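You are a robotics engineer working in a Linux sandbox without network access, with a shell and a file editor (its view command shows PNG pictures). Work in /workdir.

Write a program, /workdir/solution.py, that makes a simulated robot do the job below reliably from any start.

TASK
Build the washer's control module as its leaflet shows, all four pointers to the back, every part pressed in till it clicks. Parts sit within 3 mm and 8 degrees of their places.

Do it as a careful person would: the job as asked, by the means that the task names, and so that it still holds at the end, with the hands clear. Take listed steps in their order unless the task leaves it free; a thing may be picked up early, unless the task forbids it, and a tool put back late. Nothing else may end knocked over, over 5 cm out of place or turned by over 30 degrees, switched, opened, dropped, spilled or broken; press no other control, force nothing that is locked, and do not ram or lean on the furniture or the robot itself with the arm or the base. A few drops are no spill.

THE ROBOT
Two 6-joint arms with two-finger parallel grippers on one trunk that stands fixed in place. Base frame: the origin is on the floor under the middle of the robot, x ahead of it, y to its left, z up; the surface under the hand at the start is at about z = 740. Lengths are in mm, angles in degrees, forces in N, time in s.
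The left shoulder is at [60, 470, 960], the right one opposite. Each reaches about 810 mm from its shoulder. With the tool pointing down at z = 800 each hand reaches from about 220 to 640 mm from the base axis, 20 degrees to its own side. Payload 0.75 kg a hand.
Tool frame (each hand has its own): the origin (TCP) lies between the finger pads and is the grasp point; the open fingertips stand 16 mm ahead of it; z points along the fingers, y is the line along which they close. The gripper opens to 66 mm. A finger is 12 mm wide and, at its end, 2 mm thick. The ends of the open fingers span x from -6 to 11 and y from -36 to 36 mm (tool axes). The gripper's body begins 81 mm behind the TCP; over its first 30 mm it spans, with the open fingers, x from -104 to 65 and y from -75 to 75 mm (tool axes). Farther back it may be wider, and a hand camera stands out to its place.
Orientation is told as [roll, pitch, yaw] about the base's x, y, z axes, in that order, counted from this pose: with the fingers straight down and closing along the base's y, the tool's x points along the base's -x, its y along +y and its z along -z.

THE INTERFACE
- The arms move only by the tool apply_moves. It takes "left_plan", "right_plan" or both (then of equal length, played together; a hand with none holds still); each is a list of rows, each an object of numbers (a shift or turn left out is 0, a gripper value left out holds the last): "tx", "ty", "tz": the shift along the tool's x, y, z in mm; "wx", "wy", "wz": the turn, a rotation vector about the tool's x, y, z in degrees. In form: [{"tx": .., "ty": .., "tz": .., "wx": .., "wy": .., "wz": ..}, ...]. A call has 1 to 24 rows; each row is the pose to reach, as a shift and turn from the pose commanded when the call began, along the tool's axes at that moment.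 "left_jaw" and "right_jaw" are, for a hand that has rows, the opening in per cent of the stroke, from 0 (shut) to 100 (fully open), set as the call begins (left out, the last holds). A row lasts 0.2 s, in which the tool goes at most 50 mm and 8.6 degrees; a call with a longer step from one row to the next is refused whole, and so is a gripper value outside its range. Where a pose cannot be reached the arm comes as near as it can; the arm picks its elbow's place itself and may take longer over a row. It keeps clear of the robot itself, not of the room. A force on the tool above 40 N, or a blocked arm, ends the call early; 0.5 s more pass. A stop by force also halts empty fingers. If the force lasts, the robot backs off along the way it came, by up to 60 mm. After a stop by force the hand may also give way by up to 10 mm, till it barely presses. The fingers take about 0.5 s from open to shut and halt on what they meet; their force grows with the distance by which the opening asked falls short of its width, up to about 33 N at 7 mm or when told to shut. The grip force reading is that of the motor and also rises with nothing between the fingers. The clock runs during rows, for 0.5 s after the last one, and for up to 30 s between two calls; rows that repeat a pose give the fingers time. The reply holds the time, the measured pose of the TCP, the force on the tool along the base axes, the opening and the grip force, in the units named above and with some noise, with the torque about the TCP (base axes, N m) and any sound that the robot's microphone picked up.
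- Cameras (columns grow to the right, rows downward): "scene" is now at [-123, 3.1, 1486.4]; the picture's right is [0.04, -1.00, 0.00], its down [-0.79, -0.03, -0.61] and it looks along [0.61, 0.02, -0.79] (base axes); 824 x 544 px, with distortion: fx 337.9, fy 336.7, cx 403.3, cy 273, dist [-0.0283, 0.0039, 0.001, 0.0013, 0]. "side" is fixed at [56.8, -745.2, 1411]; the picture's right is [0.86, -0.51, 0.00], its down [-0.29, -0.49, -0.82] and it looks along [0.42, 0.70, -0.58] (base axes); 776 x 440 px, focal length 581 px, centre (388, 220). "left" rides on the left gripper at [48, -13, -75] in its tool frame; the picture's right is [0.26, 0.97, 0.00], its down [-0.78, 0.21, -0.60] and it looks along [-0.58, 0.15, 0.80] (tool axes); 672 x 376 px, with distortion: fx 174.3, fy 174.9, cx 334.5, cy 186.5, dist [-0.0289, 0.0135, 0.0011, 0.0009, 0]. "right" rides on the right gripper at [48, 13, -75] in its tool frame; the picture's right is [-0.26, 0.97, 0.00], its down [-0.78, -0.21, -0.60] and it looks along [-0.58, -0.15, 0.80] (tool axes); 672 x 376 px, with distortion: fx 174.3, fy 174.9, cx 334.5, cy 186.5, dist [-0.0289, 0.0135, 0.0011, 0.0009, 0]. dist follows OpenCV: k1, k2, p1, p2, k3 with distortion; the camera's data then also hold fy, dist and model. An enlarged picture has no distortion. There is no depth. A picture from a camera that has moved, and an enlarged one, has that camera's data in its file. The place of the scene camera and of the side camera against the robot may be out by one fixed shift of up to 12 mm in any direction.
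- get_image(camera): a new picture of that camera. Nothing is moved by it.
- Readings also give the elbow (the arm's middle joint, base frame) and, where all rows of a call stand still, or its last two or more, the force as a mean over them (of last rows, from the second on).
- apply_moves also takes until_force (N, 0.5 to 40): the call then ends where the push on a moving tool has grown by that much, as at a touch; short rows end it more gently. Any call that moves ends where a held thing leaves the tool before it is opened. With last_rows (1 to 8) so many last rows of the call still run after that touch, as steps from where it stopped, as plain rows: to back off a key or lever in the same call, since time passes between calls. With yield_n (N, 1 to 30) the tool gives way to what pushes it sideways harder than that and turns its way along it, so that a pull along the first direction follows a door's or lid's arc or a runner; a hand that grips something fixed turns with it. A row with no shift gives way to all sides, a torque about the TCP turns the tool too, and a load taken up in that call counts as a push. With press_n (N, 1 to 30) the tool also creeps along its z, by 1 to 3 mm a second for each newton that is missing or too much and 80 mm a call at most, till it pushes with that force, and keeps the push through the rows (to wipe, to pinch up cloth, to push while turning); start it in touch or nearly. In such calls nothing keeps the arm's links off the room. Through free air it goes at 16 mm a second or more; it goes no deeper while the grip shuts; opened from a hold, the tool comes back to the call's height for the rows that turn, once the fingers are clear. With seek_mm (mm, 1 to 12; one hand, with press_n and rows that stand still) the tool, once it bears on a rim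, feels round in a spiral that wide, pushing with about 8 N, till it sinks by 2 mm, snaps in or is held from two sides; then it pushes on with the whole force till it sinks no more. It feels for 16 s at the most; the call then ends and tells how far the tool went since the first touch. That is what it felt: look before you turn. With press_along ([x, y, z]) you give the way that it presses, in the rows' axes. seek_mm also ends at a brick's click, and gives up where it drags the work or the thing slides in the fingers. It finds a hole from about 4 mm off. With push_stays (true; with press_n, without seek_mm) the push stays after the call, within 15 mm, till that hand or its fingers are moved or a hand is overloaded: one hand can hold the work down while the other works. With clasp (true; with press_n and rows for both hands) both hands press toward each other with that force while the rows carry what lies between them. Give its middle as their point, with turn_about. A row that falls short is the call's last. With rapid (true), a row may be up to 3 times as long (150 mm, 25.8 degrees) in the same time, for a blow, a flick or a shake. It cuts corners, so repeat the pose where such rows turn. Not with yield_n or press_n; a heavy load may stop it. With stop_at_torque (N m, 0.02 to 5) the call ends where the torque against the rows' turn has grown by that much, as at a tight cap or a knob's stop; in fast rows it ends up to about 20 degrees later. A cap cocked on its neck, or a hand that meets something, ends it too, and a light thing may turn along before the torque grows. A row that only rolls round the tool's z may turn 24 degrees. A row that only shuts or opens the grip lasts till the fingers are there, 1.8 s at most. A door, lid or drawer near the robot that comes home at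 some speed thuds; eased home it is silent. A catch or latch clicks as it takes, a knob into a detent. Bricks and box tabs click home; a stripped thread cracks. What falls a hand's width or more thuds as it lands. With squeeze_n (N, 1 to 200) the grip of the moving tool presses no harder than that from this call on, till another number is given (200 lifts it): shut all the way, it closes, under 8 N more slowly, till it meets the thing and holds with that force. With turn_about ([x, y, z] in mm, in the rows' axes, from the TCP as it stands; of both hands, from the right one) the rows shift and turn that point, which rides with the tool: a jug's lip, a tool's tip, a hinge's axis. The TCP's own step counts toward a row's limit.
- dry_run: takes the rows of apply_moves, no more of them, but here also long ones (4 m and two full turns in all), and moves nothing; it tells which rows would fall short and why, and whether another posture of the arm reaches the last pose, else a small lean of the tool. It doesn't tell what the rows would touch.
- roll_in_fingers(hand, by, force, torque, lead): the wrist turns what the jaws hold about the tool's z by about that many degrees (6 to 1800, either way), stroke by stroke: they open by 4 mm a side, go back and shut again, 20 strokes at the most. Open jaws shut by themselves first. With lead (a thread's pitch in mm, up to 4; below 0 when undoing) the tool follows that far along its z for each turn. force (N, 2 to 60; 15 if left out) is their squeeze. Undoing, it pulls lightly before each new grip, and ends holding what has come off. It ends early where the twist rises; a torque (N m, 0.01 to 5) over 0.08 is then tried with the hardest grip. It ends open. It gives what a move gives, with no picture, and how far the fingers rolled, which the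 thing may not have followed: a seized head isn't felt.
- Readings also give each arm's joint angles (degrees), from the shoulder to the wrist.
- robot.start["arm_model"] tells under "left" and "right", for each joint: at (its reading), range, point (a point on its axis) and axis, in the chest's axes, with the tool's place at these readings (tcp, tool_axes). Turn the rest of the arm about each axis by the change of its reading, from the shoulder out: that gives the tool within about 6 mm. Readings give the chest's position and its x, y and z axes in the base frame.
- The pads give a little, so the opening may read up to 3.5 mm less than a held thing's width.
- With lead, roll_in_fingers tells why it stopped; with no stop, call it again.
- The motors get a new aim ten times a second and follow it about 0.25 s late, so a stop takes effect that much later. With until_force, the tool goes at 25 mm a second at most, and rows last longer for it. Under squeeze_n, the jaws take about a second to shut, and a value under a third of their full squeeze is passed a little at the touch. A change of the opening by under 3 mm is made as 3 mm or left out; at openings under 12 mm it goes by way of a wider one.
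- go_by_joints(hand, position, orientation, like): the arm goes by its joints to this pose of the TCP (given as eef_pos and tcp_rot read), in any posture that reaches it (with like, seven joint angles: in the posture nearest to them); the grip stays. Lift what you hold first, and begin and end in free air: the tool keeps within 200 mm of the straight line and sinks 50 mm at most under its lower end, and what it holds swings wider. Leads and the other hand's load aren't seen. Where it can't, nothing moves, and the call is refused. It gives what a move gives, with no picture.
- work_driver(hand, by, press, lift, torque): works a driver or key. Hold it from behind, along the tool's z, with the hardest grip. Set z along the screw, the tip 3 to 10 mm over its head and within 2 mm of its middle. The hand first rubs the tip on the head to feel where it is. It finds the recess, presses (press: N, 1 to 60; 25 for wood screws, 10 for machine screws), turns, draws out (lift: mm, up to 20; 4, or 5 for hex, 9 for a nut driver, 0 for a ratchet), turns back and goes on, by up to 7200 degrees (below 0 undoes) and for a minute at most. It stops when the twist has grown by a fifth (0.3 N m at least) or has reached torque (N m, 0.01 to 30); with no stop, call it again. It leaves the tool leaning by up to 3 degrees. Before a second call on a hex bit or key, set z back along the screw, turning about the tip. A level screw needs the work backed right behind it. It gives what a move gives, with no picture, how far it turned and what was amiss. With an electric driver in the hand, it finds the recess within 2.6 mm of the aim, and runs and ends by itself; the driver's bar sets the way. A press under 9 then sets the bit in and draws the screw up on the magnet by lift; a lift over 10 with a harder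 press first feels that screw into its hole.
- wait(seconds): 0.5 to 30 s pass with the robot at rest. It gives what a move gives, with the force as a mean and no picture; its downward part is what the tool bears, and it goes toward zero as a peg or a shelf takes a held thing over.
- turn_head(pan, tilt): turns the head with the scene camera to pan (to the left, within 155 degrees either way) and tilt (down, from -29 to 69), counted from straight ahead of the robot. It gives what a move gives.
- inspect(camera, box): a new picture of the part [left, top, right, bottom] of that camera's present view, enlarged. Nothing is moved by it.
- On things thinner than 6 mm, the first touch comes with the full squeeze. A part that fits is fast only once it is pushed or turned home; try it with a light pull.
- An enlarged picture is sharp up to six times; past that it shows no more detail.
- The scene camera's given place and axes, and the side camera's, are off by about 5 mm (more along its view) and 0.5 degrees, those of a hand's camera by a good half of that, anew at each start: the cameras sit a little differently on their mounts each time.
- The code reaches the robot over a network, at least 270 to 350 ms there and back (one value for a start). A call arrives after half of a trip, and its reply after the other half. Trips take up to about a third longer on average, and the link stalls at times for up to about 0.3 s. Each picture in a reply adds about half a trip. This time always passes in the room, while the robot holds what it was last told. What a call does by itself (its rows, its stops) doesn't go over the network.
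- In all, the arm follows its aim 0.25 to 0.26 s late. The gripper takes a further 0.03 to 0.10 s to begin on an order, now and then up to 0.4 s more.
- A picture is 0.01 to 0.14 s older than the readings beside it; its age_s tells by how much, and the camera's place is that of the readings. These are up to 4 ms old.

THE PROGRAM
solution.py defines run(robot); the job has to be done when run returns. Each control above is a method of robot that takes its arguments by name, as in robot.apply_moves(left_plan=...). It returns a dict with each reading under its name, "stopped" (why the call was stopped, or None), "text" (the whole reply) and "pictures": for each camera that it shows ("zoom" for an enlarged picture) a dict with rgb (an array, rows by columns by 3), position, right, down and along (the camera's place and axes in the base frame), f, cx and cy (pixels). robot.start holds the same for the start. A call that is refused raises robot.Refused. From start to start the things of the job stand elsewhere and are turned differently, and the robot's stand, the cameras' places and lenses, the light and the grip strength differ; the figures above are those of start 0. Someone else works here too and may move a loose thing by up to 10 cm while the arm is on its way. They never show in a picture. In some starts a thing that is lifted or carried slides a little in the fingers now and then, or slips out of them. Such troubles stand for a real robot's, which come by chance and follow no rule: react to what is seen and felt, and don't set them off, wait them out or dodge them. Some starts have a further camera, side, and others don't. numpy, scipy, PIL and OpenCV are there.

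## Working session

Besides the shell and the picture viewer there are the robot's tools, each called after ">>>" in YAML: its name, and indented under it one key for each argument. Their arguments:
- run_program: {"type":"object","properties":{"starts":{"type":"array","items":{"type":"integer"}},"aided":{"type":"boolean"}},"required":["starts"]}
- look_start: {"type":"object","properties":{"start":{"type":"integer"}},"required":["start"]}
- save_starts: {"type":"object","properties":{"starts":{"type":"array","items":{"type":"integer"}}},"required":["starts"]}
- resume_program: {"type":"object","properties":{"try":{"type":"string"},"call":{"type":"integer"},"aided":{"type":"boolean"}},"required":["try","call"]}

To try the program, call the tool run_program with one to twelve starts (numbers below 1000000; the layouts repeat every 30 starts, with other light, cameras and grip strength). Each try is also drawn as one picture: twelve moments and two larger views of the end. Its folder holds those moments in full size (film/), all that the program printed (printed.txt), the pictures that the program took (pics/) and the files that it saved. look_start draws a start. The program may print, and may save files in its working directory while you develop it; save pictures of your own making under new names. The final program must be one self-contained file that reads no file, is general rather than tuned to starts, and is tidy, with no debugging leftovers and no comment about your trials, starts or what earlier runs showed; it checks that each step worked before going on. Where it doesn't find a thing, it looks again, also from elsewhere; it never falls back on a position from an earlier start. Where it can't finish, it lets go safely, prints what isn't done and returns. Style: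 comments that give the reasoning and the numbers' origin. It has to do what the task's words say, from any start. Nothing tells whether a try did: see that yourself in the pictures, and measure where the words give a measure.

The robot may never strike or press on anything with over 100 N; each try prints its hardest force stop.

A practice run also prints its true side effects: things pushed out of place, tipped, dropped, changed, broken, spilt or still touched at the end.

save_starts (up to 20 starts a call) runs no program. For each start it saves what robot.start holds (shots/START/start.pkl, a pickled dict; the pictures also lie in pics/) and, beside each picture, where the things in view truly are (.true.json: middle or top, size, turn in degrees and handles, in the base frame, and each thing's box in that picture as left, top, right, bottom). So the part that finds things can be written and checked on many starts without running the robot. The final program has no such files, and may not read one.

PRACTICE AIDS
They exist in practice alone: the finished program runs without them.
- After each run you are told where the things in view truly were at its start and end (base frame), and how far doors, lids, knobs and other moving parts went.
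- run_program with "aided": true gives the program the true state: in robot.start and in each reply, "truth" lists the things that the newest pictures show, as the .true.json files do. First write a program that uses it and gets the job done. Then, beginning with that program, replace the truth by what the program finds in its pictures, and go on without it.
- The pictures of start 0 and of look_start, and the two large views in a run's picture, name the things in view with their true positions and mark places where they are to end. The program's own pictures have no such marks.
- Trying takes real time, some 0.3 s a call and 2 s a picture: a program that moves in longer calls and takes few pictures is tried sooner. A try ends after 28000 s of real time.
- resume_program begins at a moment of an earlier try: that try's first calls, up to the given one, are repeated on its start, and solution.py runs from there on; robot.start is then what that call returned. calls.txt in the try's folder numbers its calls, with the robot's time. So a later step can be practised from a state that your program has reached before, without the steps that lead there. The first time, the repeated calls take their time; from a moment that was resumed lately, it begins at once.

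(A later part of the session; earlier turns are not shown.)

```bash
cd /workdir && ls && wc -l src/*.py xdev.py && cat mk.sh
```

```text
__pycache__
all.txt
ba.py
ba2.py
cache
cal.py
cal2.py
cal3.py
core.py
dev.py
exp.py
exp2.py
exp3.py
exp3b.py
exp3c.py
exp4.py
exp_a.py
exp_b.py
fr.py
grip.py
jid.py
jid2.py
jid3.py
lst.py
meas.py
mk.sh
mont.py
nest.py
nest2.py
pics
runs
shots
solution.py
src
src_ctx3
src_ctx5
src_ctx7a
start0
tmp
truth.py
v.py
x_setup.py
xdev.py
    83 src/a_geo.py
   102 src/b_shape.py
   233 src/c_models.py
   281 src/d_view.py
   322 src/e_arm.py
   189 src/f_bench.py
   468 src/g_parts.py
   281 src/h_plan.py
   407 src/i_hands.py
   345 src/j_job.py
   118 xdev.py
  2829 total
#!/bin/bash
# experiment build: all src pieces + dev helpers + given experiment file
cat src/[a-y]_*.py xdev.py "$@" > solution.py; python -m py_compile solution.py
```

```bash
cd /workdir && cat src/a_geo.py src/b_shape.py src/c_models.py
```

```text
import collections
import functools
import itertools

import cv2
import numpy as np
from scipy.optimize import least_squares
from scipy.spatial import ConvexHull
from scipy.spatial.transform import Rotation

# ---------------------------------------------------------------------------------------------
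# Poses. All are 4 x 4 matrices, in mm; angles are in degrees unless a name says otherwise.
# ---------------------------------------------------------------------------------------------

EX, EY, EZ = np.eye(3)
TOOL_DOWN = np.diag([-1.0, 1.0, -1.0])  # the tool's axes at roll, pitch and yaw 0


def unit(v):
    v = np.asarray(v, float)
    return v / np.maximum(np.linalg.norm(v, axis=-1, keepdims=True), 1e-12)


def rot(vector):
    """The rotation matrix of a rotation vector."""
    return cv2.Rodrigues(np.radians(np.asarray(vector, float)))[0]


def turn_of(matrix):
    """The rotation vector of a rotation matrix or pose."""
    return np.degrees(Rotation.from_matrix(matrix[:3, :3]).as_rotvec())


def pose(rotation=None, place=(0, 0, 0)):
    T = np.eye(4)
    if rotation is not None:
        T[:3, :3] = rotation
    T[:3, 3] = place
    return T


def shift(x, y=0.0, z=0.0):
    return pose(None, x if np.ndim(x) else (x, y, z))


def spin(angle):
    return pose(rot(EZ * angle))


def inverse(T):
    return pose(T[:3, :3].T, -T[:3, :3].T @ T[:3, 3])


def apply(T, points):
    return np.asarray(points, float) @ T[:3, :3].T + T[:3, 3]


def nudge(six):
    """The pose of a small motion: three shifts, then a rotation vector."""
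    return pose(rot(six[3:]), six[:3])


def motion_of(T):
    return np.r_[T[:3, 3], turn_of(T)]


def angle_between(a, b):
    return np.degrees(np.arccos(np.clip(unit(a) @ unit(b), -1, 1)))


def heading(v):
    return np.degrees(np.arctan2(v[1], v[0]))


def wrap(angle):
    return (angle + 180.0) % 360.0 - 180.0


def distance(A, B):
    """How far apart two poses are: mm and degrees."""
    return np.linalg.norm(A[:3, 3] - B[:3, 3]), np.linalg.norm(turn_of(inverse(A) @ B))


# ---------------------------------------------------------------------------------------------
# Shapes: sets of convex solids, with the edges that show in a picture.
# ---------------------------------------------------------------------------------------------

class Shape:
    """Solids hide edges and keep the hand out; edges are what is fitted to pictures."""

    def __init__(self):
        self.solids = []  # (corners, planes, colour)
        self.rows = []    # per edge: both ends, both faces' normals, rounding, smooth, weight
        self._edges = None

    def line(self, a, b, first, second=None, radius=0.0, smooth=False, weight=1.0):
        second = first if second is None else second
        self.rows.append(np.r_[a, b, first, second, radius, smooth, weight])

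    def outline(self, points, first=EZ, weight=1.0):
        """A closed line that is drawn on, or cut into, a face."""
        for a, b in zip(points, np.roll(points, -1, 0)):
            self.line(a, b, first, weight=weight)

    def solid(self, corners, colour):
        planes = np.unique(np.round(ConvexHull(corners).equations, 4), axis=0)
        self.solids.append((np.asarray(corners, float), planes, colour))

    def box(self, x, y, low, high, length, width, colour, radius=0.0, weight=1.0):
        """A box around (x, y). A rounded one is an inner box with the radius laid around it."""
        middle = np.array([x, y, (low + high) / 2])
        half = np.array([length, width, high - low]) / 2
        signs = np.array(list(itertools.product((-1, 1), repeat=3)))
        self.solid(middle + signs * half, colour)
        axes = np.eye(3)
        for k in range(3 if weight else 0):
            along, one, other = axes[k], axes[k - 1], axes[k - 2]
            for a, b in itertools.product((-1, 1), repeat=2):
                centre = middle + (a * one + b * other) * (half - radius)
                reach = along * (half - radius)
                self.line(centre - reach, centre + reach, a * one, b * other, radius, False, weight)

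    def cone(self, x, y, low, high, foot, top, colour, sides=20, rims=(1.0, 1.0), weight=1.0):
        """An upright cylinder or cone; rims are the weights of its lower and upper circle."""
        angles = np.arange(sides) * 2 * np.pi / sides
        ring = np.c_[np.cos(angles), np.sin(angles), np.zeros(sides)]
        below, above = ring * foot + (x, y, low), ring * top + (x, y, high)
        self.solid(np.r_[below, above], colour)
        faces = unit(unit(ring + np.roll(ring, -1, 0)) * (high - low) + EZ * (foot - top))
        for k in range(sides):
            self.line(below[k - 1], below[k], faces[k - 1], -EZ, weight=weight * rims[0])
            self.line(above[k - 1], above[k], faces[k - 1], EZ, weight=weight * rims[1])
            self.line(below[k], above[k], faces[k - 1], faces[k], smooth=True, weight=weight)

    def add(self, other, T, weight=1.0):
        R = T[:3, :3]
        for corners, planes, colour in other.solids:
            normals = planes[:, :3] @ R.T
            self.solids.append((apply(T, corners),
                                np.c_[normals, planes[:, 3] - normals @ T[:3, 3]], colour))
        if weight and other.rows:
            e = other.edges
            self.rows += list(np.c_[apply(T, e[:, 0:3]), apply(T, e[:, 3:6]), e[:, 6:9] @ R.T,
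                                    e[:, 9:12] @ R.T, e[:, 12:14], e[:, 14] * weight])
        return self

    @property
    def edges(self):
        if self._edges is None or len(self._edges) != len(self.rows):
            self._edges = np.array(self.rows).reshape(-1, 15)
        return self._edges

    @property
    def corners(self):
        return np.vstack([solid[0] for solid in self.solids])

    def holds(self, points, margin):
        """Which points lie within a margin of a solid."""
        return np.any([(points @ planes[:, :3].T + planes[:, 3]).max(-1) < margin
                       for _, planes, _ in self.solids], axis=0)

    def hides(self, points, eye, margin=-0.12):
        """Which points a solid hides from the eye; a margin grows or shrinks the solids."""
        hidden = np.zeros(len(points), bool)
        rays = eye - points
        for _, planes, _ in self.solids:
            outside = points @ planes[:, :3].T + planes[:, 3] - margin
            rate = rays @ planes[:, :3].T
            cross = -outside / np.where(np.abs(rate) < 1e-9, 1e-9, rate)
            enter = np.where(rate < 0, cross, 0).max(1).clip(0)
            leave = np.where(rate >= 0, cross, 1).min(1).clip(None, 1)
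            hidden |= enter < leave
        return hidden


def rectangle(x, y, z, length, width):
    return np.array([(x + a * length / 2, y + b * width / 2, z)
                     for a, b in ((-1, -1), (1, -1), (1, 1), (-1, 1))])


def circle(x, y, z, radius, sides=12):
    angles = np.arange(sides) * 2 * np.pi / sides
    return np.c_[x + radius * np.cos(angles), y + radius * np.sin(angles), np.full(sides, z)]


# ---------------------------------------------------------------------------------------------
# The things of the job. Their sizes were measured in close pictures; where they are is found anew
# in each run. Every thing has X to the back, Y to the left and Z up when it is built in.
# ---------------------------------------------------------------------------------------------

class Kind:
    """A kind of thing. Handles are the boxes on it, as (middle, size), that the fingers may take.

    A loose part's origin is the middle of the face that comes to rest on its seat."""

    def __init__(self, name, shape, handles, entry, pins=0.0, pitch=0.0, ups=(EZ,), round=False):
        self.name, self.shape, self.pins, self.pitch, self.round = name, shape, pins, pitch, round
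        self.entry = entry  # how far above its seat it begins to engage
        self.turns = [np.eye(4), spin(180)] if pins else [np.eye(4)]  # these look and fit alike
        self.handles = [(np.array(middle, float), np.array(size, float)) for middle, size in handles]
        self.height = self.handles[0][0][2] + self.handles[0][1][2] / 2
        self.middle = np.array([0, 0, self.height / 2])
        self.radius = np.linalg.norm(shape.corners - self.middle, axis=1).max()
        self.colours = list(dict.fromkeys(solid[2] for solid in shape.solids))
        self.colour = self.colours[0]
        edges = shape.edges[shape.edges[:, 13] == 0]
        self.probes = np.unique(np.round(np.vstack(  # points all over it, about 3 mm apart
            [np.linspace(e[0:3], e[3:6], int(np.linalg.norm(e[3:6] - e[0:3]) / 3) + 2)
             + e[12] * (e[6:9] + e[9:12]) * 0.8 for e in edges]), 1), axis=0)
        self.area = ConvexHull(shape.corners[shape.corners[:, 2] >= 0]).area / 4  # mean silhouette
        # How it can rest on a flat top, by the axis that then points up; the usual way first.
        self.rests = [pose(Rotation.align_vectors([EZ], [up])[0].as_matrix()) for up in ups]

    def resting(self, rest, yaw, x, y, level):
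        """Its pose with its middle over (x, y) when it rests on a level."""
        T = spin(yaw) @ self.rests[rest] @ shift(-self.middle)
        return shift(x, y, level - apply(T, self.shape.corners)[:, 2].min()) @ T


def knob_kind(name, width, height=18.5):
    shape, r = Shape(), width / 2
    shape.cone(0, 0, 0, height - 1.2, r, r - 0.2, "white", 32, (0.3, 0.5))
    shape.cone(0, 0, height - 1.2, height, r - 0.2, r - 1.3, "white", 32, (0, 1))
    shape.box(0.475 * r, 0, height, height + 0.3, 0.83 * r, 2.2, "red")  # the pointer
    shape.cone(0, 0, -0.1, 0, 3.5, 3.5, "black", 8, weight=0)            # the hole for the shaft
    return Kind(name, shape, [((0, 0, height / 2), (width, width, height))], 14.3,
                ups=(EZ, -EZ, EX), round=True)


def plug_kind(name, colour, size, pins=7.0, pitch=7.0, radius=0.8):
    """A box on two blades."""
    shape, (length, width, height) = Shape(), size
    foot, ups, blade = 0.0, [EX, EY, -EZ], (4.5 if pitch < 8 else 5.5)
    if name == "clip":  # its plate makes it lean when it lies
        foot, ups = 3.0, [unit((0, 1, -0.085)), unit((1, 0, -0.48)), -EZ]
        shape.box(0, 0, 0, foot, 26, 14, colour, radius)
    shape.box(0, 0, max(foot - 1, 0), height, length, width, colour, radius)
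    if name == "display":  # it can stand on its blades, and its digits tell which face is the top
        ups.insert(0, EZ)
        shape.box(0, 0, height, height + 0.1, 9, 14, "red", weight=0)
    for y in (-pitch / 2, pitch / 2):
        tip = rectangle(0, y, -pins, blade / 2, 0.5)
        shape.box(0, y, 2 - pins, 0, blade, 1.2, "brass", weight=0.5)
        shape.solid(np.r_[rectangle(0, y, 2 - pins, blade, 1.2), tip], "brass")
        shape.outline(tip, -EZ, 0.5)
    handles = [((0, 0, (foot + height) / 2), (length, width, height - foot))]
    if name == "clip":  # the pads may reach over the edges of its plate
        handles.append(((0, 0, foot / 2), (26, 14, 12)))
    return Kind(name, shape, handles, pins, pins, pitch, ups)


KINDS = {kind.name: kind for kind in (
    plug_kind("clip", "cream", (12, 12, 17), radius=0.6),
    plug_kind("black relay", "black", (16, 20, 20), 8, 10),
    plug_kind("blue relay", "blue", (16, 20, 20), 8, 10),
    plug_kind("jumper", "red", (12, 15, 15)),
    plug_kind("fuse", "orange", (10, 15, 17)),
    plug_kind("display", "black", (20, 28, 13), 8, 12),
    plug_kind("green key", "green", (13, 18, 11), radius=1.8),
    plug_kind("yellow key", "yellow", (13, 18, 11), radius=1.8),
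    plug_kind("blue key", "blue", (13, 18, 11), radius=1.8),
    knob_kind("dial", 38),
    knob_kind("knob", 21))}

BOARD_THICKNESS = 1.7
RIB_TOP = 14.0  # the housing's origin is on the mat, a board's in the middle of its upper face
BOARD_PLACES = {"main board": shift(37, 0, RIB_TOP + BOARD_THICKNESS),
                "knob board": shift(-37, 0, RIB_TOP + BOARD_THICKNESS)}

# The leaflet's steps 3 to 7: the part, what carries its socket, and its seat on that.
STEPS = (
    (("clip", "housing", (0, 62, 16.1)), ("clip", "housing", (0, -62, 16.1))),
    (("blue relay", "main board", (6, 30, 10.5)), ("blue relay", "main board", (6, -30, 10.5)),
     ("black relay", "main board", (6, 58, 10.5)), ("black relay", "main board", (6, -58, 10.5))),
    (("jumper", "main board", (-14, 78, 10.5)), ("fuse", "main board", (14, -78, 10.5))),
    (("green key", "knob board", (-14, -16, 9.5)), ("yellow key", "knob board", (-14, -44, 9.5)),
     ("blue key", "knob board", (-14, -72, 9.5)), ("display", "knob board", (2, 16, 10.5))),
    (("knob", "knob board", (13, -44, 6)), ("knob", "knob board", (13, -16, 6)),
     ("knob", "knob board", (13, -72, 6)), ("dial", "knob board", (2, 56, 6))))
SOCKET_WIDTHS = {"relay": 20, "display": 21, "key": 14.1, "jumper": 15, "fuse": 15, "clip": 15}


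def add_sockets(shape, carrier, floor):
    for name, on, (x, y, top) in itertools.chain(*STEPS):
        kind = KINDS[name]
        if on == carrier and kind.round:
            shape.box(x, y, 0, 6, 13, 13, "grey", 0.3)
            shape.cone(x, y, 6, 19.1, 3, 3, "grey", 12, (0.5, 0.5))
            shape.cone(x, y, 19.1, 20.3, 3, 1.9, "grey", 12, (0, 1))
        elif on == carrier:
            width = SOCKET_WIDTHS[name.split()[-1]]
            shape.box(x, y, floor, top, width, width, "white" if name == "clip" else kind.colour)
            for side in (-0.5, 0.5):
                shape.outline(rectangle(x, y + side * kind.pitch, top, width * 0.12 + 4.7, 1.7),
                              weight=0.4)


def housing_shape():
    shape, length, width, floor, rim, wall = Shape(), 144.2, 196.2, 6.2, 11.1, 3.1
    shape.box(0, 0, 0, floor, length - 1, width - 1, "white", weight=0)
    for side in (-1, 1):
        shape.box(side * (length - wall) / 2, 0, 0, rim, wall, width, "white", weight=0)
        shape.box(0, side * (width - wall) / 2, 0, rim, length, wall, "white", weight=0)
        shape.box(side * 37, 92, floor, rim + 0.05, 32, 5.9, "cream" if side > 0 else "green")
        for y in (-62, 0, 62):
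            shape.box(side * 37, y, floor, RIB_TOP, 48, 6, "white")
    for z, inset, face, weight in ((rim, 0, EZ, 1), (3.4, 0, -EZ, 0.3),
                                   (rim, 2 * wall, EZ, 1), (floor, 2 * wall, -EZ, 0.5)):
        ring = rectangle(0, 0, z, length - inset, width - inset)
        for k, outward in enumerate((-EY, EX, EY, -EX)):
            shape.line(ring[k], ring[(k + 1) % 4], -outward if inset else outward, face,
                       weight=weight)
    for x, y in ((54, 80), (20, -80), (-54, 80), (-38, -84)):  # the posts for the boards' holes
        shape.cone(x, y, floor, RIB_TOP, 4.5, 4.5, "white", 16, (0.3, 1))
        shape.cone(x, y, RIB_TOP, 19.8, 2.25, 2.25, "white", 10, (0, 0))
        shape.cone(x, y, 19.8, 22.6, 2.25, 0.3, "white", 10, (0, 0))
    add_sockets(shape, "housing", floor)
    return shape


def board_shape(name):
    shape, main = Shape(), name == "main board"
    shape.box(0, 0, -BOARD_THICKNESS, 0, 54, 176, "cream" if main else "green")
    for x, y in ((17, 80), (-17, -80)) if main else ((-17, 80), (-1, -84)):
        shape.outline(circle(x, y, 0, 2.6))
    add_sockets(shape, name, 0)
    if main:  # the transformer with its coil, and two capacitors
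        shape.box(0, 0, 0, 22, 26, 22, "black", 0.4)
        shape.box(0, 0, 2.7, 19, 30.4, 12.3, "yellow", 1.5)
        for y in (-40, 40):
            shape.cone(-20.8, y, 0, 9.8, 4, 4, "blue", 12)
    return shape


# The tray's origin is on its mat, in the middle between the rails, where the housing lies.
MAT_BACK, MAT_FRONT, MAT_SIDE, MAT_HEIGHT = 99.0, -217.0, 356.0, 11.0
# The nests in which plugs can stand: the middle of the top, and the pitch of the blades that fit.
NESTS = [((x, y, 9.7 if pitch > 7 else 8.8), pitch) for x, row in (
    (-58.8, {315: 10, 260: 12, 205: 10, 150: 10}),
    (-114.0, {315: 7, 260: 10, 205: 7, 150: 7, -150: 7, -205: 7, -260: 7, -315: 7}))
    for y, pitch in row.items()]
STAND_PLACES = {"main board": shift(36, 230, 10 + BOARD_THICKNESS),
                "knob board": shift(36, -230, 10 + BOARD_THICKNESS), "housing": shift(0.9)}


def tray_shape():
    shape, x, length = Shape(), (MAT_BACK + MAT_FRONT) / 2, MAT_BACK - MAT_FRONT
    shape.box(x, 0, -MAT_HEIGHT, 0, length + 4, 2 * MAT_SIDE + 4, "mat", weight=0)
    shape.outline(rectangle(x, 0, 0, length + 0.3, 2 * MAT_SIDE - 0.6))
    shape.box(-206, 286, 0, 0.1, 14.5, 120.5, "cream", weight=0)  # the label
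    for side in (-1, 1):
        shape.box(x, side * 364.1, -5, 19.8, length + 3, 12.8, "wood", 1.0)
        for y in (175, 285):
            shape.box(36, side * y, 0, 10, 60, 7.8, "wood")
    for (x, y, top), pitch in NESTS:
        length, width = 14.7 if pitch > 7 else 13.7, pitch + 11.1
        shape.box(x, y, 0, top, length, width, "wood", weight=0.6)
        shape.outline(rectangle(x, y, top, length - 8.2, width - 8.2), weight=0.6)
    return shape


TRAY = tray_shape()
# The boards are taken by the transformer or a socket, the housing by a clip's socket or a rib.
CARRIERS = {kind.name: kind for kind in (
    Kind("housing", housing_shape(), [((0, y, 11.2), (15, 15, 9.8)) for y in (-62, 62)]
         + [((-50, y, 10.1), (22, 6, 7.8)) for y in (-62, 0, 62)], 0.0),
    Kind("main board", board_shape("main board"), [((0, 0, 11), (26, 22, 22))], 8.6),
    Kind("knob board", board_shape("knob board"), [((2, 16, 5.25), (21, 21, 10.5))]
         + [((-14, y, 4.75), (14.1, 14.1, 9.5)) for y in (-16, -44)], 8.6))}

TIP = np.array([3.0, 0.0, 15.5])  # the middle between the fingers' ends, in the tool's axes
TIP_WIDTH = 10.0


def finger_section(back, opening):
    """The corners of the finger on the +y side, so far back from its end."""
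    x = (TIP[0] - TIP_WIDTH / 2 - 0.458 * back, TIP[0] + TIP_WIDTH / 2 + 0.25 * back)
    y = (opening / 2 + 0.08 * back, opening / 2 + 1.3 + 0.49 * back)
    return np.array([(x[i], y[j], TIP[2] - back) for i, j in ((0, 0), (1, 0), (1, 1), (0, 1))])


def fingers_shape(opening):
    shape = Shape()
    near, far, root = (finger_section(back, opening) for back in (0, 60, 0))
    root = far * (1, 1, 0) + (0, 0, -80)
    for side in (-1, 1):
        for a, b in ((near, far), (far, root)):
            shape.solid(np.r_[a, b] * (1, side, 1), "black")
    return shape


# The boxes of the gripper's body: the fingers' rail, the hand camera, the block opposite to it.
HAND_BOXES = (((-38, -77, -102), (30, 77, -78)), ((44, -26, -91), (62, 26, -73)),
              ((-120, -24, -142), (-70, 24, -98)))


def hand_outline():
    """Points on the shut hand, densest at the fingertips, and which way each moves as it opens."""
    finger, body = [], []
    for back in (0, 2, 4.5, 7, 10, 13, 17, 22, 28, 35, 43, 52, 60):
        section = finger_section(back, 0)
        for a, b in zip(section, np.roll(section, -1, 0)):
            count = int(np.linalg.norm(b - a) / (3.4 + 0.16 * back)) + 1
            finger += list(a + np.arange(count)[:, None] / count * (b - a))
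    for low, high in HAND_BOXES:
        xs, ys = (np.linspace(low[k], high[k], int((high[k] - low[k]) / 14) + 2) for k in (0, 1))
        body += [(x, y, high[2]) for x in xs[[0, -1]] for y in ys]
        body += [(x, y, high[2]) for x in xs[1:-1] for y in ys[[0, -1]]]
        body += [(x, y, low[2]) for x in xs[[0, -1]] for y in ys[[0, -1]]]
    sides = np.repeat([1.0, -1.0, 0.0], [len(finger), len(finger), len(body)])
    return np.vstack([finger, np.multiply(finger, (1, -1, 1)), body]), sides


HAND_POINTS, HAND_SIDES = hand_outline()


def hand_points(opening):
    return HAND_POINTS + np.outer(HAND_SIDES, EY) * opening / 2
```

```bash
cd /workdir && cat src/d_view.py
```

```text
# ---------------------------------------------------------------------------------------------
# Pictures, and fitting shapes to them by their edges.
# ---------------------------------------------------------------------------------------------

class View:
    """A picture without distortion. T is the camera's pose: x right, y down, z along."""

    def __init__(self, picture):
        self.rgb = np.ascontiguousarray(picture["rgb"])
        self.f, self.centre = float(picture["f"]), np.array([picture["cx"], picture["cy"]], float)
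        axes = np.c_[picture["right"], picture["down"], picture["along"]]
        self.T = pose(Rotation.from_matrix(axes).as_matrix(), picture["position"])
        self.height, self.width = self.rgb.shape[:2]
        if picture.get("dist") is not None:
            K = np.array([[self.f, 0, self.centre[0]],
                          [0, picture.get("fy", self.f), self.centre[1]], [0, 0, 1]])
            plain = K.copy()
            plain[1, 1] = self.f
            self.rgb = cv2.undistort(self.rgb, K, np.asarray(picture["dist"], float), None, plain)
        self.image = cv2.GaussianBlur(self.rgb.astype(np.float32), (0, 0), 0.8)
        self.covers = []               # what stands before this camera itself
        self.white = np.full(3, 200.0)  # how white looks to it

    def lens(self):
        return np.array([[self.f, 0, self.centre[0]], [0, self.f, self.centre[1]], [0, 0, 1]])

    def facing(self, point, size, grain):
        """What this camera would show if turned to a point: size mm, at grain mm to a pixel."""
        eye, count = self.T[:3, 3], int(size / grain)
        along = unit(point - eye)
        right = unit(np.cross(self.T[:3, 1], along))
        axes = np.c_[right, np.cross(along, right), along]
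        f = np.linalg.norm(point - eye) / grain
        fine = int(np.clip(self.f / f, 1, 4))  # drawn finer first, so that no detail aliases
        middle = (count * fine - 1) / 2
        back = self.lens() @ self.T[:3, :3].T @ axes @ np.linalg.inv(
            [[f * fine, 0, middle], [0, f * fine, middle], [0, 0, 1]])
        rgb = cv2.warpPerspective(self.rgb, back, (count * fine,) * 2,
                                  flags=cv2.INTER_LINEAR | cv2.WARP_INVERSE_MAP)
        return self.derived(cv2.resize(rgb, (count, count), interpolation=cv2.INTER_AREA), f,
                            np.full(2, (count - 1) / 2), axes)

    def scaled(self, scale):
        rgb = cv2.resize(self.rgb, None, fx=scale, fy=scale, interpolation=cv2.INTER_AREA)
        return self.derived(rgb, self.f * scale, (self.centre + 0.5) * scale - 0.5, self.T[:3, :3])

    def derived(self, rgb, f, centre, axes):
        view = View(dict(rgb=rgb, f=f, cx=centre[0], cy=centre[1], position=self.T[:3, 3],
                         right=axes[:, 0], down=axes[:, 1], along=axes[:, 2]))
        view.covers, view.white = self.covers, self.white
        return view

    def outline(self, corners):
        """The outline of a convex solid, cut off 10 mm before the camera, in 1/16 pixels."""
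        seen = (corners - self.T[:3, 3]) @ self.T[:3, :3]
        near = seen[:, 2] < 10
        if near.all():
            return np.full((1, 1, 2), -99, np.int32)
        if near.any():
            a, way = seen[near][:, None], seen[~near] - seen[near][:, None]
            seen = np.r_[seen[~near], (a + way * (10 - a[..., 2:]) / way[..., 2:]).reshape(-1, 3)]
        return cv2.convexHull((self.pixels(seen) * 16).round().astype(np.int32))

    def paint(self, image, corners, value):
        cv2.fillConvexPoly(image, self.outline(corners), value, shift=4)

    def cast(self, shape, T, depth, labels, label):
        """Draws a shape into a picture of depths, and label(colour) where it is the nearest."""
        into = inverse(T) @ self.T
        for corners, planes, colour in shape.solids:
            u, v, width, height = cv2.boundingRect(self.outline(apply(T, corners)) // 16)
            us = np.arange(max(u, 0), min(u + width + 1, self.width))
            vs = np.arange(max(v, 0), min(v + height + 1, self.height))
            if not (len(us) and len(vs)):
                continue
            across, down = (us - self.centre[0]) / self.f, (vs[:, None] - self.centre[1]) / self.f
            enter, leave = np.float32(0), np.float32(1e5)
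            for (nx, ny, nz), outside in zip(planes[:, :3] @ into[:3, :3],
                                             planes[:, :3] @ into[:3, 3] + planes[:, 3]):
                rate = np.float32(nx * across + nz + 1e-7) + np.float32(ny * down)
                cross = np.float32(-outside) / np.where(rate == 0, np.float32(1e-9), rate)
                enter = np.maximum(enter, np.where(rate < 0, cross, 0))
                leave = np.minimum(leave, np.where(rate < 0, 1e5, cross))
            window = np.s_[vs[0]:vs[-1] + 1, us[0]:us[-1] + 1]
            front = (enter < leave) & (enter < depth[window])
            depth[window][front], labels[window][front] = enter[front], label(colour)

    def pixels(self, points):
        """Where points, given in the camera's axes, lie in the picture."""
        return points[..., :2] / np.maximum(points[..., 2:], 1.0) * self.f + self.centre

    def project(self, points):
        return self.pixels(apply(inverse(self.T), points))

    def inside(self, uv, border=0):
        return ((uv[..., 0] >= border) & (uv[..., 0] < self.width - 1 - border)
                & (uv[..., 1] >= border) & (uv[..., 1] < self.height - 1 - border))

    def rays(self, uv):
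        flat = (np.asarray(uv, float) - self.centre) / self.f
        return unit(np.concatenate([flat, np.ones_like(flat[..., :1])], -1)) @ self.T[:3, :3].T

    def on_level(self, uv, z):
        rays = self.rays(uv)
        return self.T[:3, 3] + rays * ((z - self.T[2, 3]) / rays[..., 2:])

    def colours(self, uv):
        uv = uv.astype(np.float32).reshape(len(uv), -1, 2)
        return cv2.remap(self.image, uv[..., 0], uv[..., 1], cv2.INTER_LINEAR,
                         borderMode=cv2.BORDER_REPLICATE)


def edge_points(edges, index, along, eye):
    """Points on edges, moved out over the rounding: to the outline, or to the crease's middle."""
    e = edges[index]
    points = e[:, 0:3] + along[:, None] * (e[:, 3:6] - e[:, 0:3])
    way = unit(e[:, 3:6] - e[:, 0:3])
    sight = eye - points
    middle = unit(e[:, 6:9] + e[:, 9:12])
    across = unit(np.cross(way, sight))
    across *= np.where((across * middle).sum(1) < 0, -1, 1)[:, None]
    outline = ((e[:, 6:9] * sight).sum(1) > 0) != ((e[:, 9:12] * sight).sum(1) > 0)
    return points + e[:, 12:13] * np.where(outline[:, None], across, middle), way, outline


class Samples:
    """Points along those edges of a shape at pose T that a view shows.

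    Covers are (shape, pose, margin) of other things that may stand in the way."""

    def __init__(self, view, shape, T, covers=(), spacing=5.0, limit=900):
        edges = shape.edges
        to_camera = inverse(view.T) @ T
        self.eye = eye = inverse(to_camera)[:3, 3]
        sight = unit(eye - (edges[:, 0:3] + edges[:, 3:6]) / 2)
        first, second = (edges[:, 6:9] * sight).sum(1), (edges[:, 9:12] * sight).sum(1)
        shown = np.where(edges[:, 13] > 0, (first > 0) != (second > 0), (first > 0) | (second > 0))
        ends = apply(to_camera, edges[:, :6].reshape(-1, 2, 3))
        shown &= (edges[:, 14] > 0) & (ends[..., 2].max(1) > 20)
        ends[..., 2] = ends[..., 2].clip(20)
        length = np.linalg.norm(np.diff(view.pixels(ends), axis=1)[:, 0], axis=1)
        count = np.where(shown, np.round(length / spacing + 0.2), 0).clip(0, 300).astype(int)
        index = np.repeat(np.arange(len(edges)), count)
        along = (np.arange(len(index)) - np.repeat(np.cumsum(count) - count, count) + 0.5)
        along = along / count[index]
        points, way, outline = edge_points(edges, index, along, eye)
        seen = apply(to_camera, points)
        keep = np.flatnonzero(view.inside(view.pixels(seen), 4) & (seen[:, 2] > 20))
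        keep = keep[::1 + len(keep) // (2 * limit)]
        keep = keep[~shape.hides(points[keep] + 0.3 * unit(eye - points[keep])
                                 + edges[index[keep], 12:13] * unit(eye - points[keep]) * 2, eye)]
        for other, where, margin in covers:
            into = inverse(where) @ T
            keep = keep[~other.hides(apply(into, points[keep]), apply(into, eye), margin)]
        self.index, self.along, self.outline = index[keep], along[keep], outline[keep]
        self.points, self.way, self.weight = points[keep], way[keep], edges[self.index, 14]

    def place(self, view, T, points=None):
        """The samples' pixels and the unit normals of their edges there."""
        to_camera = inverse(view.T) @ T
        points = self.points if points is None else points
        uv = view.pixels(apply(to_camera, points))
        tangent = unit(view.pixels(apply(to_camera, points + 0.1 * self.way)) - uv)
        return uv, np.c_[-tangent[:, 1], tangent[:, 0]]

    def slopes(self, view, T, normals):
        """How the samples move along their normals per mm and per degree of the shape's motion."""
        to_camera = inverse(view.T) @ T
        p = apply(to_camera, self.points)
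        push = np.c_[normals, -(normals * p[:, :2]).sum(1) / p[:, 2]] * (view.f / p[:, 2:])
        push = push @ to_camera[:3, :3]
        return np.c_[push, np.cross(self.points, push) * np.pi / 180]


class Profiles:
    """The colour steps that cross each sample's normal within a reach in pixels."""

    def __init__(self, view, uv, normals, reach):
        steps = np.arange(-reach - 2, reach + 3, dtype=float)
        line = uv[:, None] + steps[:, None] * normals[:, None]
        aside = np.c_[normals[:, 1], -normals[:, 0]][:, None]
        colour = sum(view.colours(line + k * aside) for k in (-2, 0, 2)) / 3
        step = np.linalg.norm(colour[:, 2:] - colour[:, :-2], axis=2) / 2
        before, here, after = step[:, :-2], step[:, 1:-1], step[:, 2:]
        peak = (here > before) & (here >= after) & view.inside(line[:, 2:-2], 1)
        bend = np.minimum(before - 2 * here + after, -1e-6)
        self.offset = steps[2:-2] + np.clip((before - after) / (2 * bend), -0.5, 0.5)
        # A step counts against the light where it lies, so that dark things have edges too.
        contrast = here / (1.5 + 0.02 * colour[:, 2:-2].mean(2))
        self.strength = np.where(peak, contrast ** 2 / (1 + contrast ** 2), 0) \
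            * (1 + 0.15 * np.log1p(contrast))

    def nearest(self, moved, width):
        """For each sample, the offset and the worth of the best step near where it now lies."""
        worth = self.strength * np.exp(-0.5 * ((self.offset - moved[:, None]) / width) ** 2)
        best = worth.argmax(1)
        rows = np.arange(len(best))
        return self.offset[rows, best], worth[rows, best]


def draw(view, shape, T, covers=(), image=None, colour=(0, 255, 255)):  # DEV
    image = view.rgb[..., ::-1].copy() if image is None else image  # DEV
    s = Samples(view, shape, T, covers, 4.0, 4000)  # DEV
    for u, v in s.place(view, T)[0]:  # DEV
        cv2.circle(image, (int(round(u * 8)), int(round(v * 8))), 5, colour, -1, cv2.LINE_AA, 3)  # DEV
    return image  # DEV


def direction_maps(view, blur):
    """Eight maps of how strongly the picture has an edge of each direction at each place."""
    dx = cv2.Sobel(view.image, cv2.CV_32F, 1, 0) / 8
    dy = cv2.Sobel(view.image, cv2.CV_32F, 0, 1) / 8
    xx, yy, xy = (dx * dx).sum(2), (dy * dy).sum(2), (dx * dy).sum(2)
    contrast = (xx + yy) / (2.0 + 0.03 * view.image.mean(2)) ** 2
    strength = contrast / (1 + contrast)
    angle = 0.5 * np.arctan2(2 * xy, xx - yy)
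    spread = np.ones((2 * int(blur) + 1,) * 2, np.uint8)
    maps = [strength * np.cos(angle - k * np.pi / 8) ** 8 for k in range(8)]
    maps = np.array([cv2.GaussianBlur(cv2.dilate(m.astype(np.float32), spread), (0, 0), blur)
                     for m in maps])
    return maps - 0.7 * maps.mean(0)  # clutter has edges of all directions, and earns little


def slide(view, shape, guesses, reach, covers=(), stride=3):
    """Slides the edges of each guessed pose over the picture. Returns (score, pose), best first."""
    maps = direction_maps(view, stride * 0.7)
    reach = int(reach // stride * stride)
    maps = np.pad(maps, ((0, 0), (reach, reach), (reach, reach)))
    found = []
    for T in guesses:
        samples = Samples(view, shape, T, [*covers, *view.covers], 7.0, 250)
        if len(samples.points) < 12:
            continue
        uv, normals = samples.place(view, T)
        kinds = np.round(np.arctan2(normals[:, 1], normals[:, 0]) / (np.pi / 8)).astype(int) % 8
        total = sum(w * maps[k, v:v + 2 * reach + 1:stride, u:u + 2 * reach + 1:stride]
                    for (u, v), k, w in zip(np.round(uv).astype(int), kinds, samples.weight))
        row, column = np.unravel_index(total.argmax(), total.shape)
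        before, after = view.rays([uv.mean(0), uv.mean(0) + np.array([column, row]) * stride - reach])
        swing = rot(np.degrees(np.cross(before, after)))  # a slide is a turn about the camera
        eye = view.T[:3, 3]
        found.append((total.max() / samples.weight.sum(), pose(swing, eye - swing @ eye) @ T))
    return sorted(found, key=lambda item: -item[0])


def fit(views, shape, T, spread, covers=(), widths=(8, 5, 3, 2, 1.5), prior=None):
    """Moves a shape until its edges lie on the pictures' edges.

    spread is the doubt in the prior pose (T, if none is given): six standard deviations along and
    about the shape's own axes, or their covariance. Returns the pose, the share of the edges that
    the pictures bear out, and the covariance that is left."""
    prior = T if prior is None else prior
    spread = np.asarray(spread, float)
    trust = np.diag(spread ** -2.0) if spread.ndim == 1 else np.linalg.inv(spread)
    share, normal = 0.0, trust
    for width in widths:
        parts = []
        for view in views:
            samples = Samples(view, shape, T, [*covers, *view.covers])
            if len(samples.points) >= 5:
                uv, normals = samples.place(view, T)
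                parts.append((samples.slopes(view, T, normals), samples.weight,
                              Profiles(view, uv, normals, int(3 * width) + 1)))
        if not parts:
            return T, 0.0, np.linalg.inv(trust)
        slopes = np.vstack([part[0] for part in parts])
        weight = np.concatenate([part[1] for part in parts])
        off, step = motion_of(inverse(prior) @ T), np.zeros(6)
        for _ in range(5):
            matches = [profiles.nearest(rows @ step, width) for rows, _, profiles in parts]
            offset, worth = (np.concatenate(column) for column in zip(*matches))
            miss = offset - slopes @ step
            # Neighbouring samples err together: about five count as one measurement.
            w = weight * worth / (1 + (miss / (0.6 * width)) ** 2) / (5 * (0.5 * width) ** 2)
            normal = trust + slopes.T @ (slopes * w[:, None])
            step = np.linalg.solve(normal, slopes.T @ (w * offset) - trust @ off)
        T = T @ nudge(step)
        share = (weight * worth.clip(0, 1)).sum() / weight.sum()
    return T, share, np.linalg.inv(normal)
```

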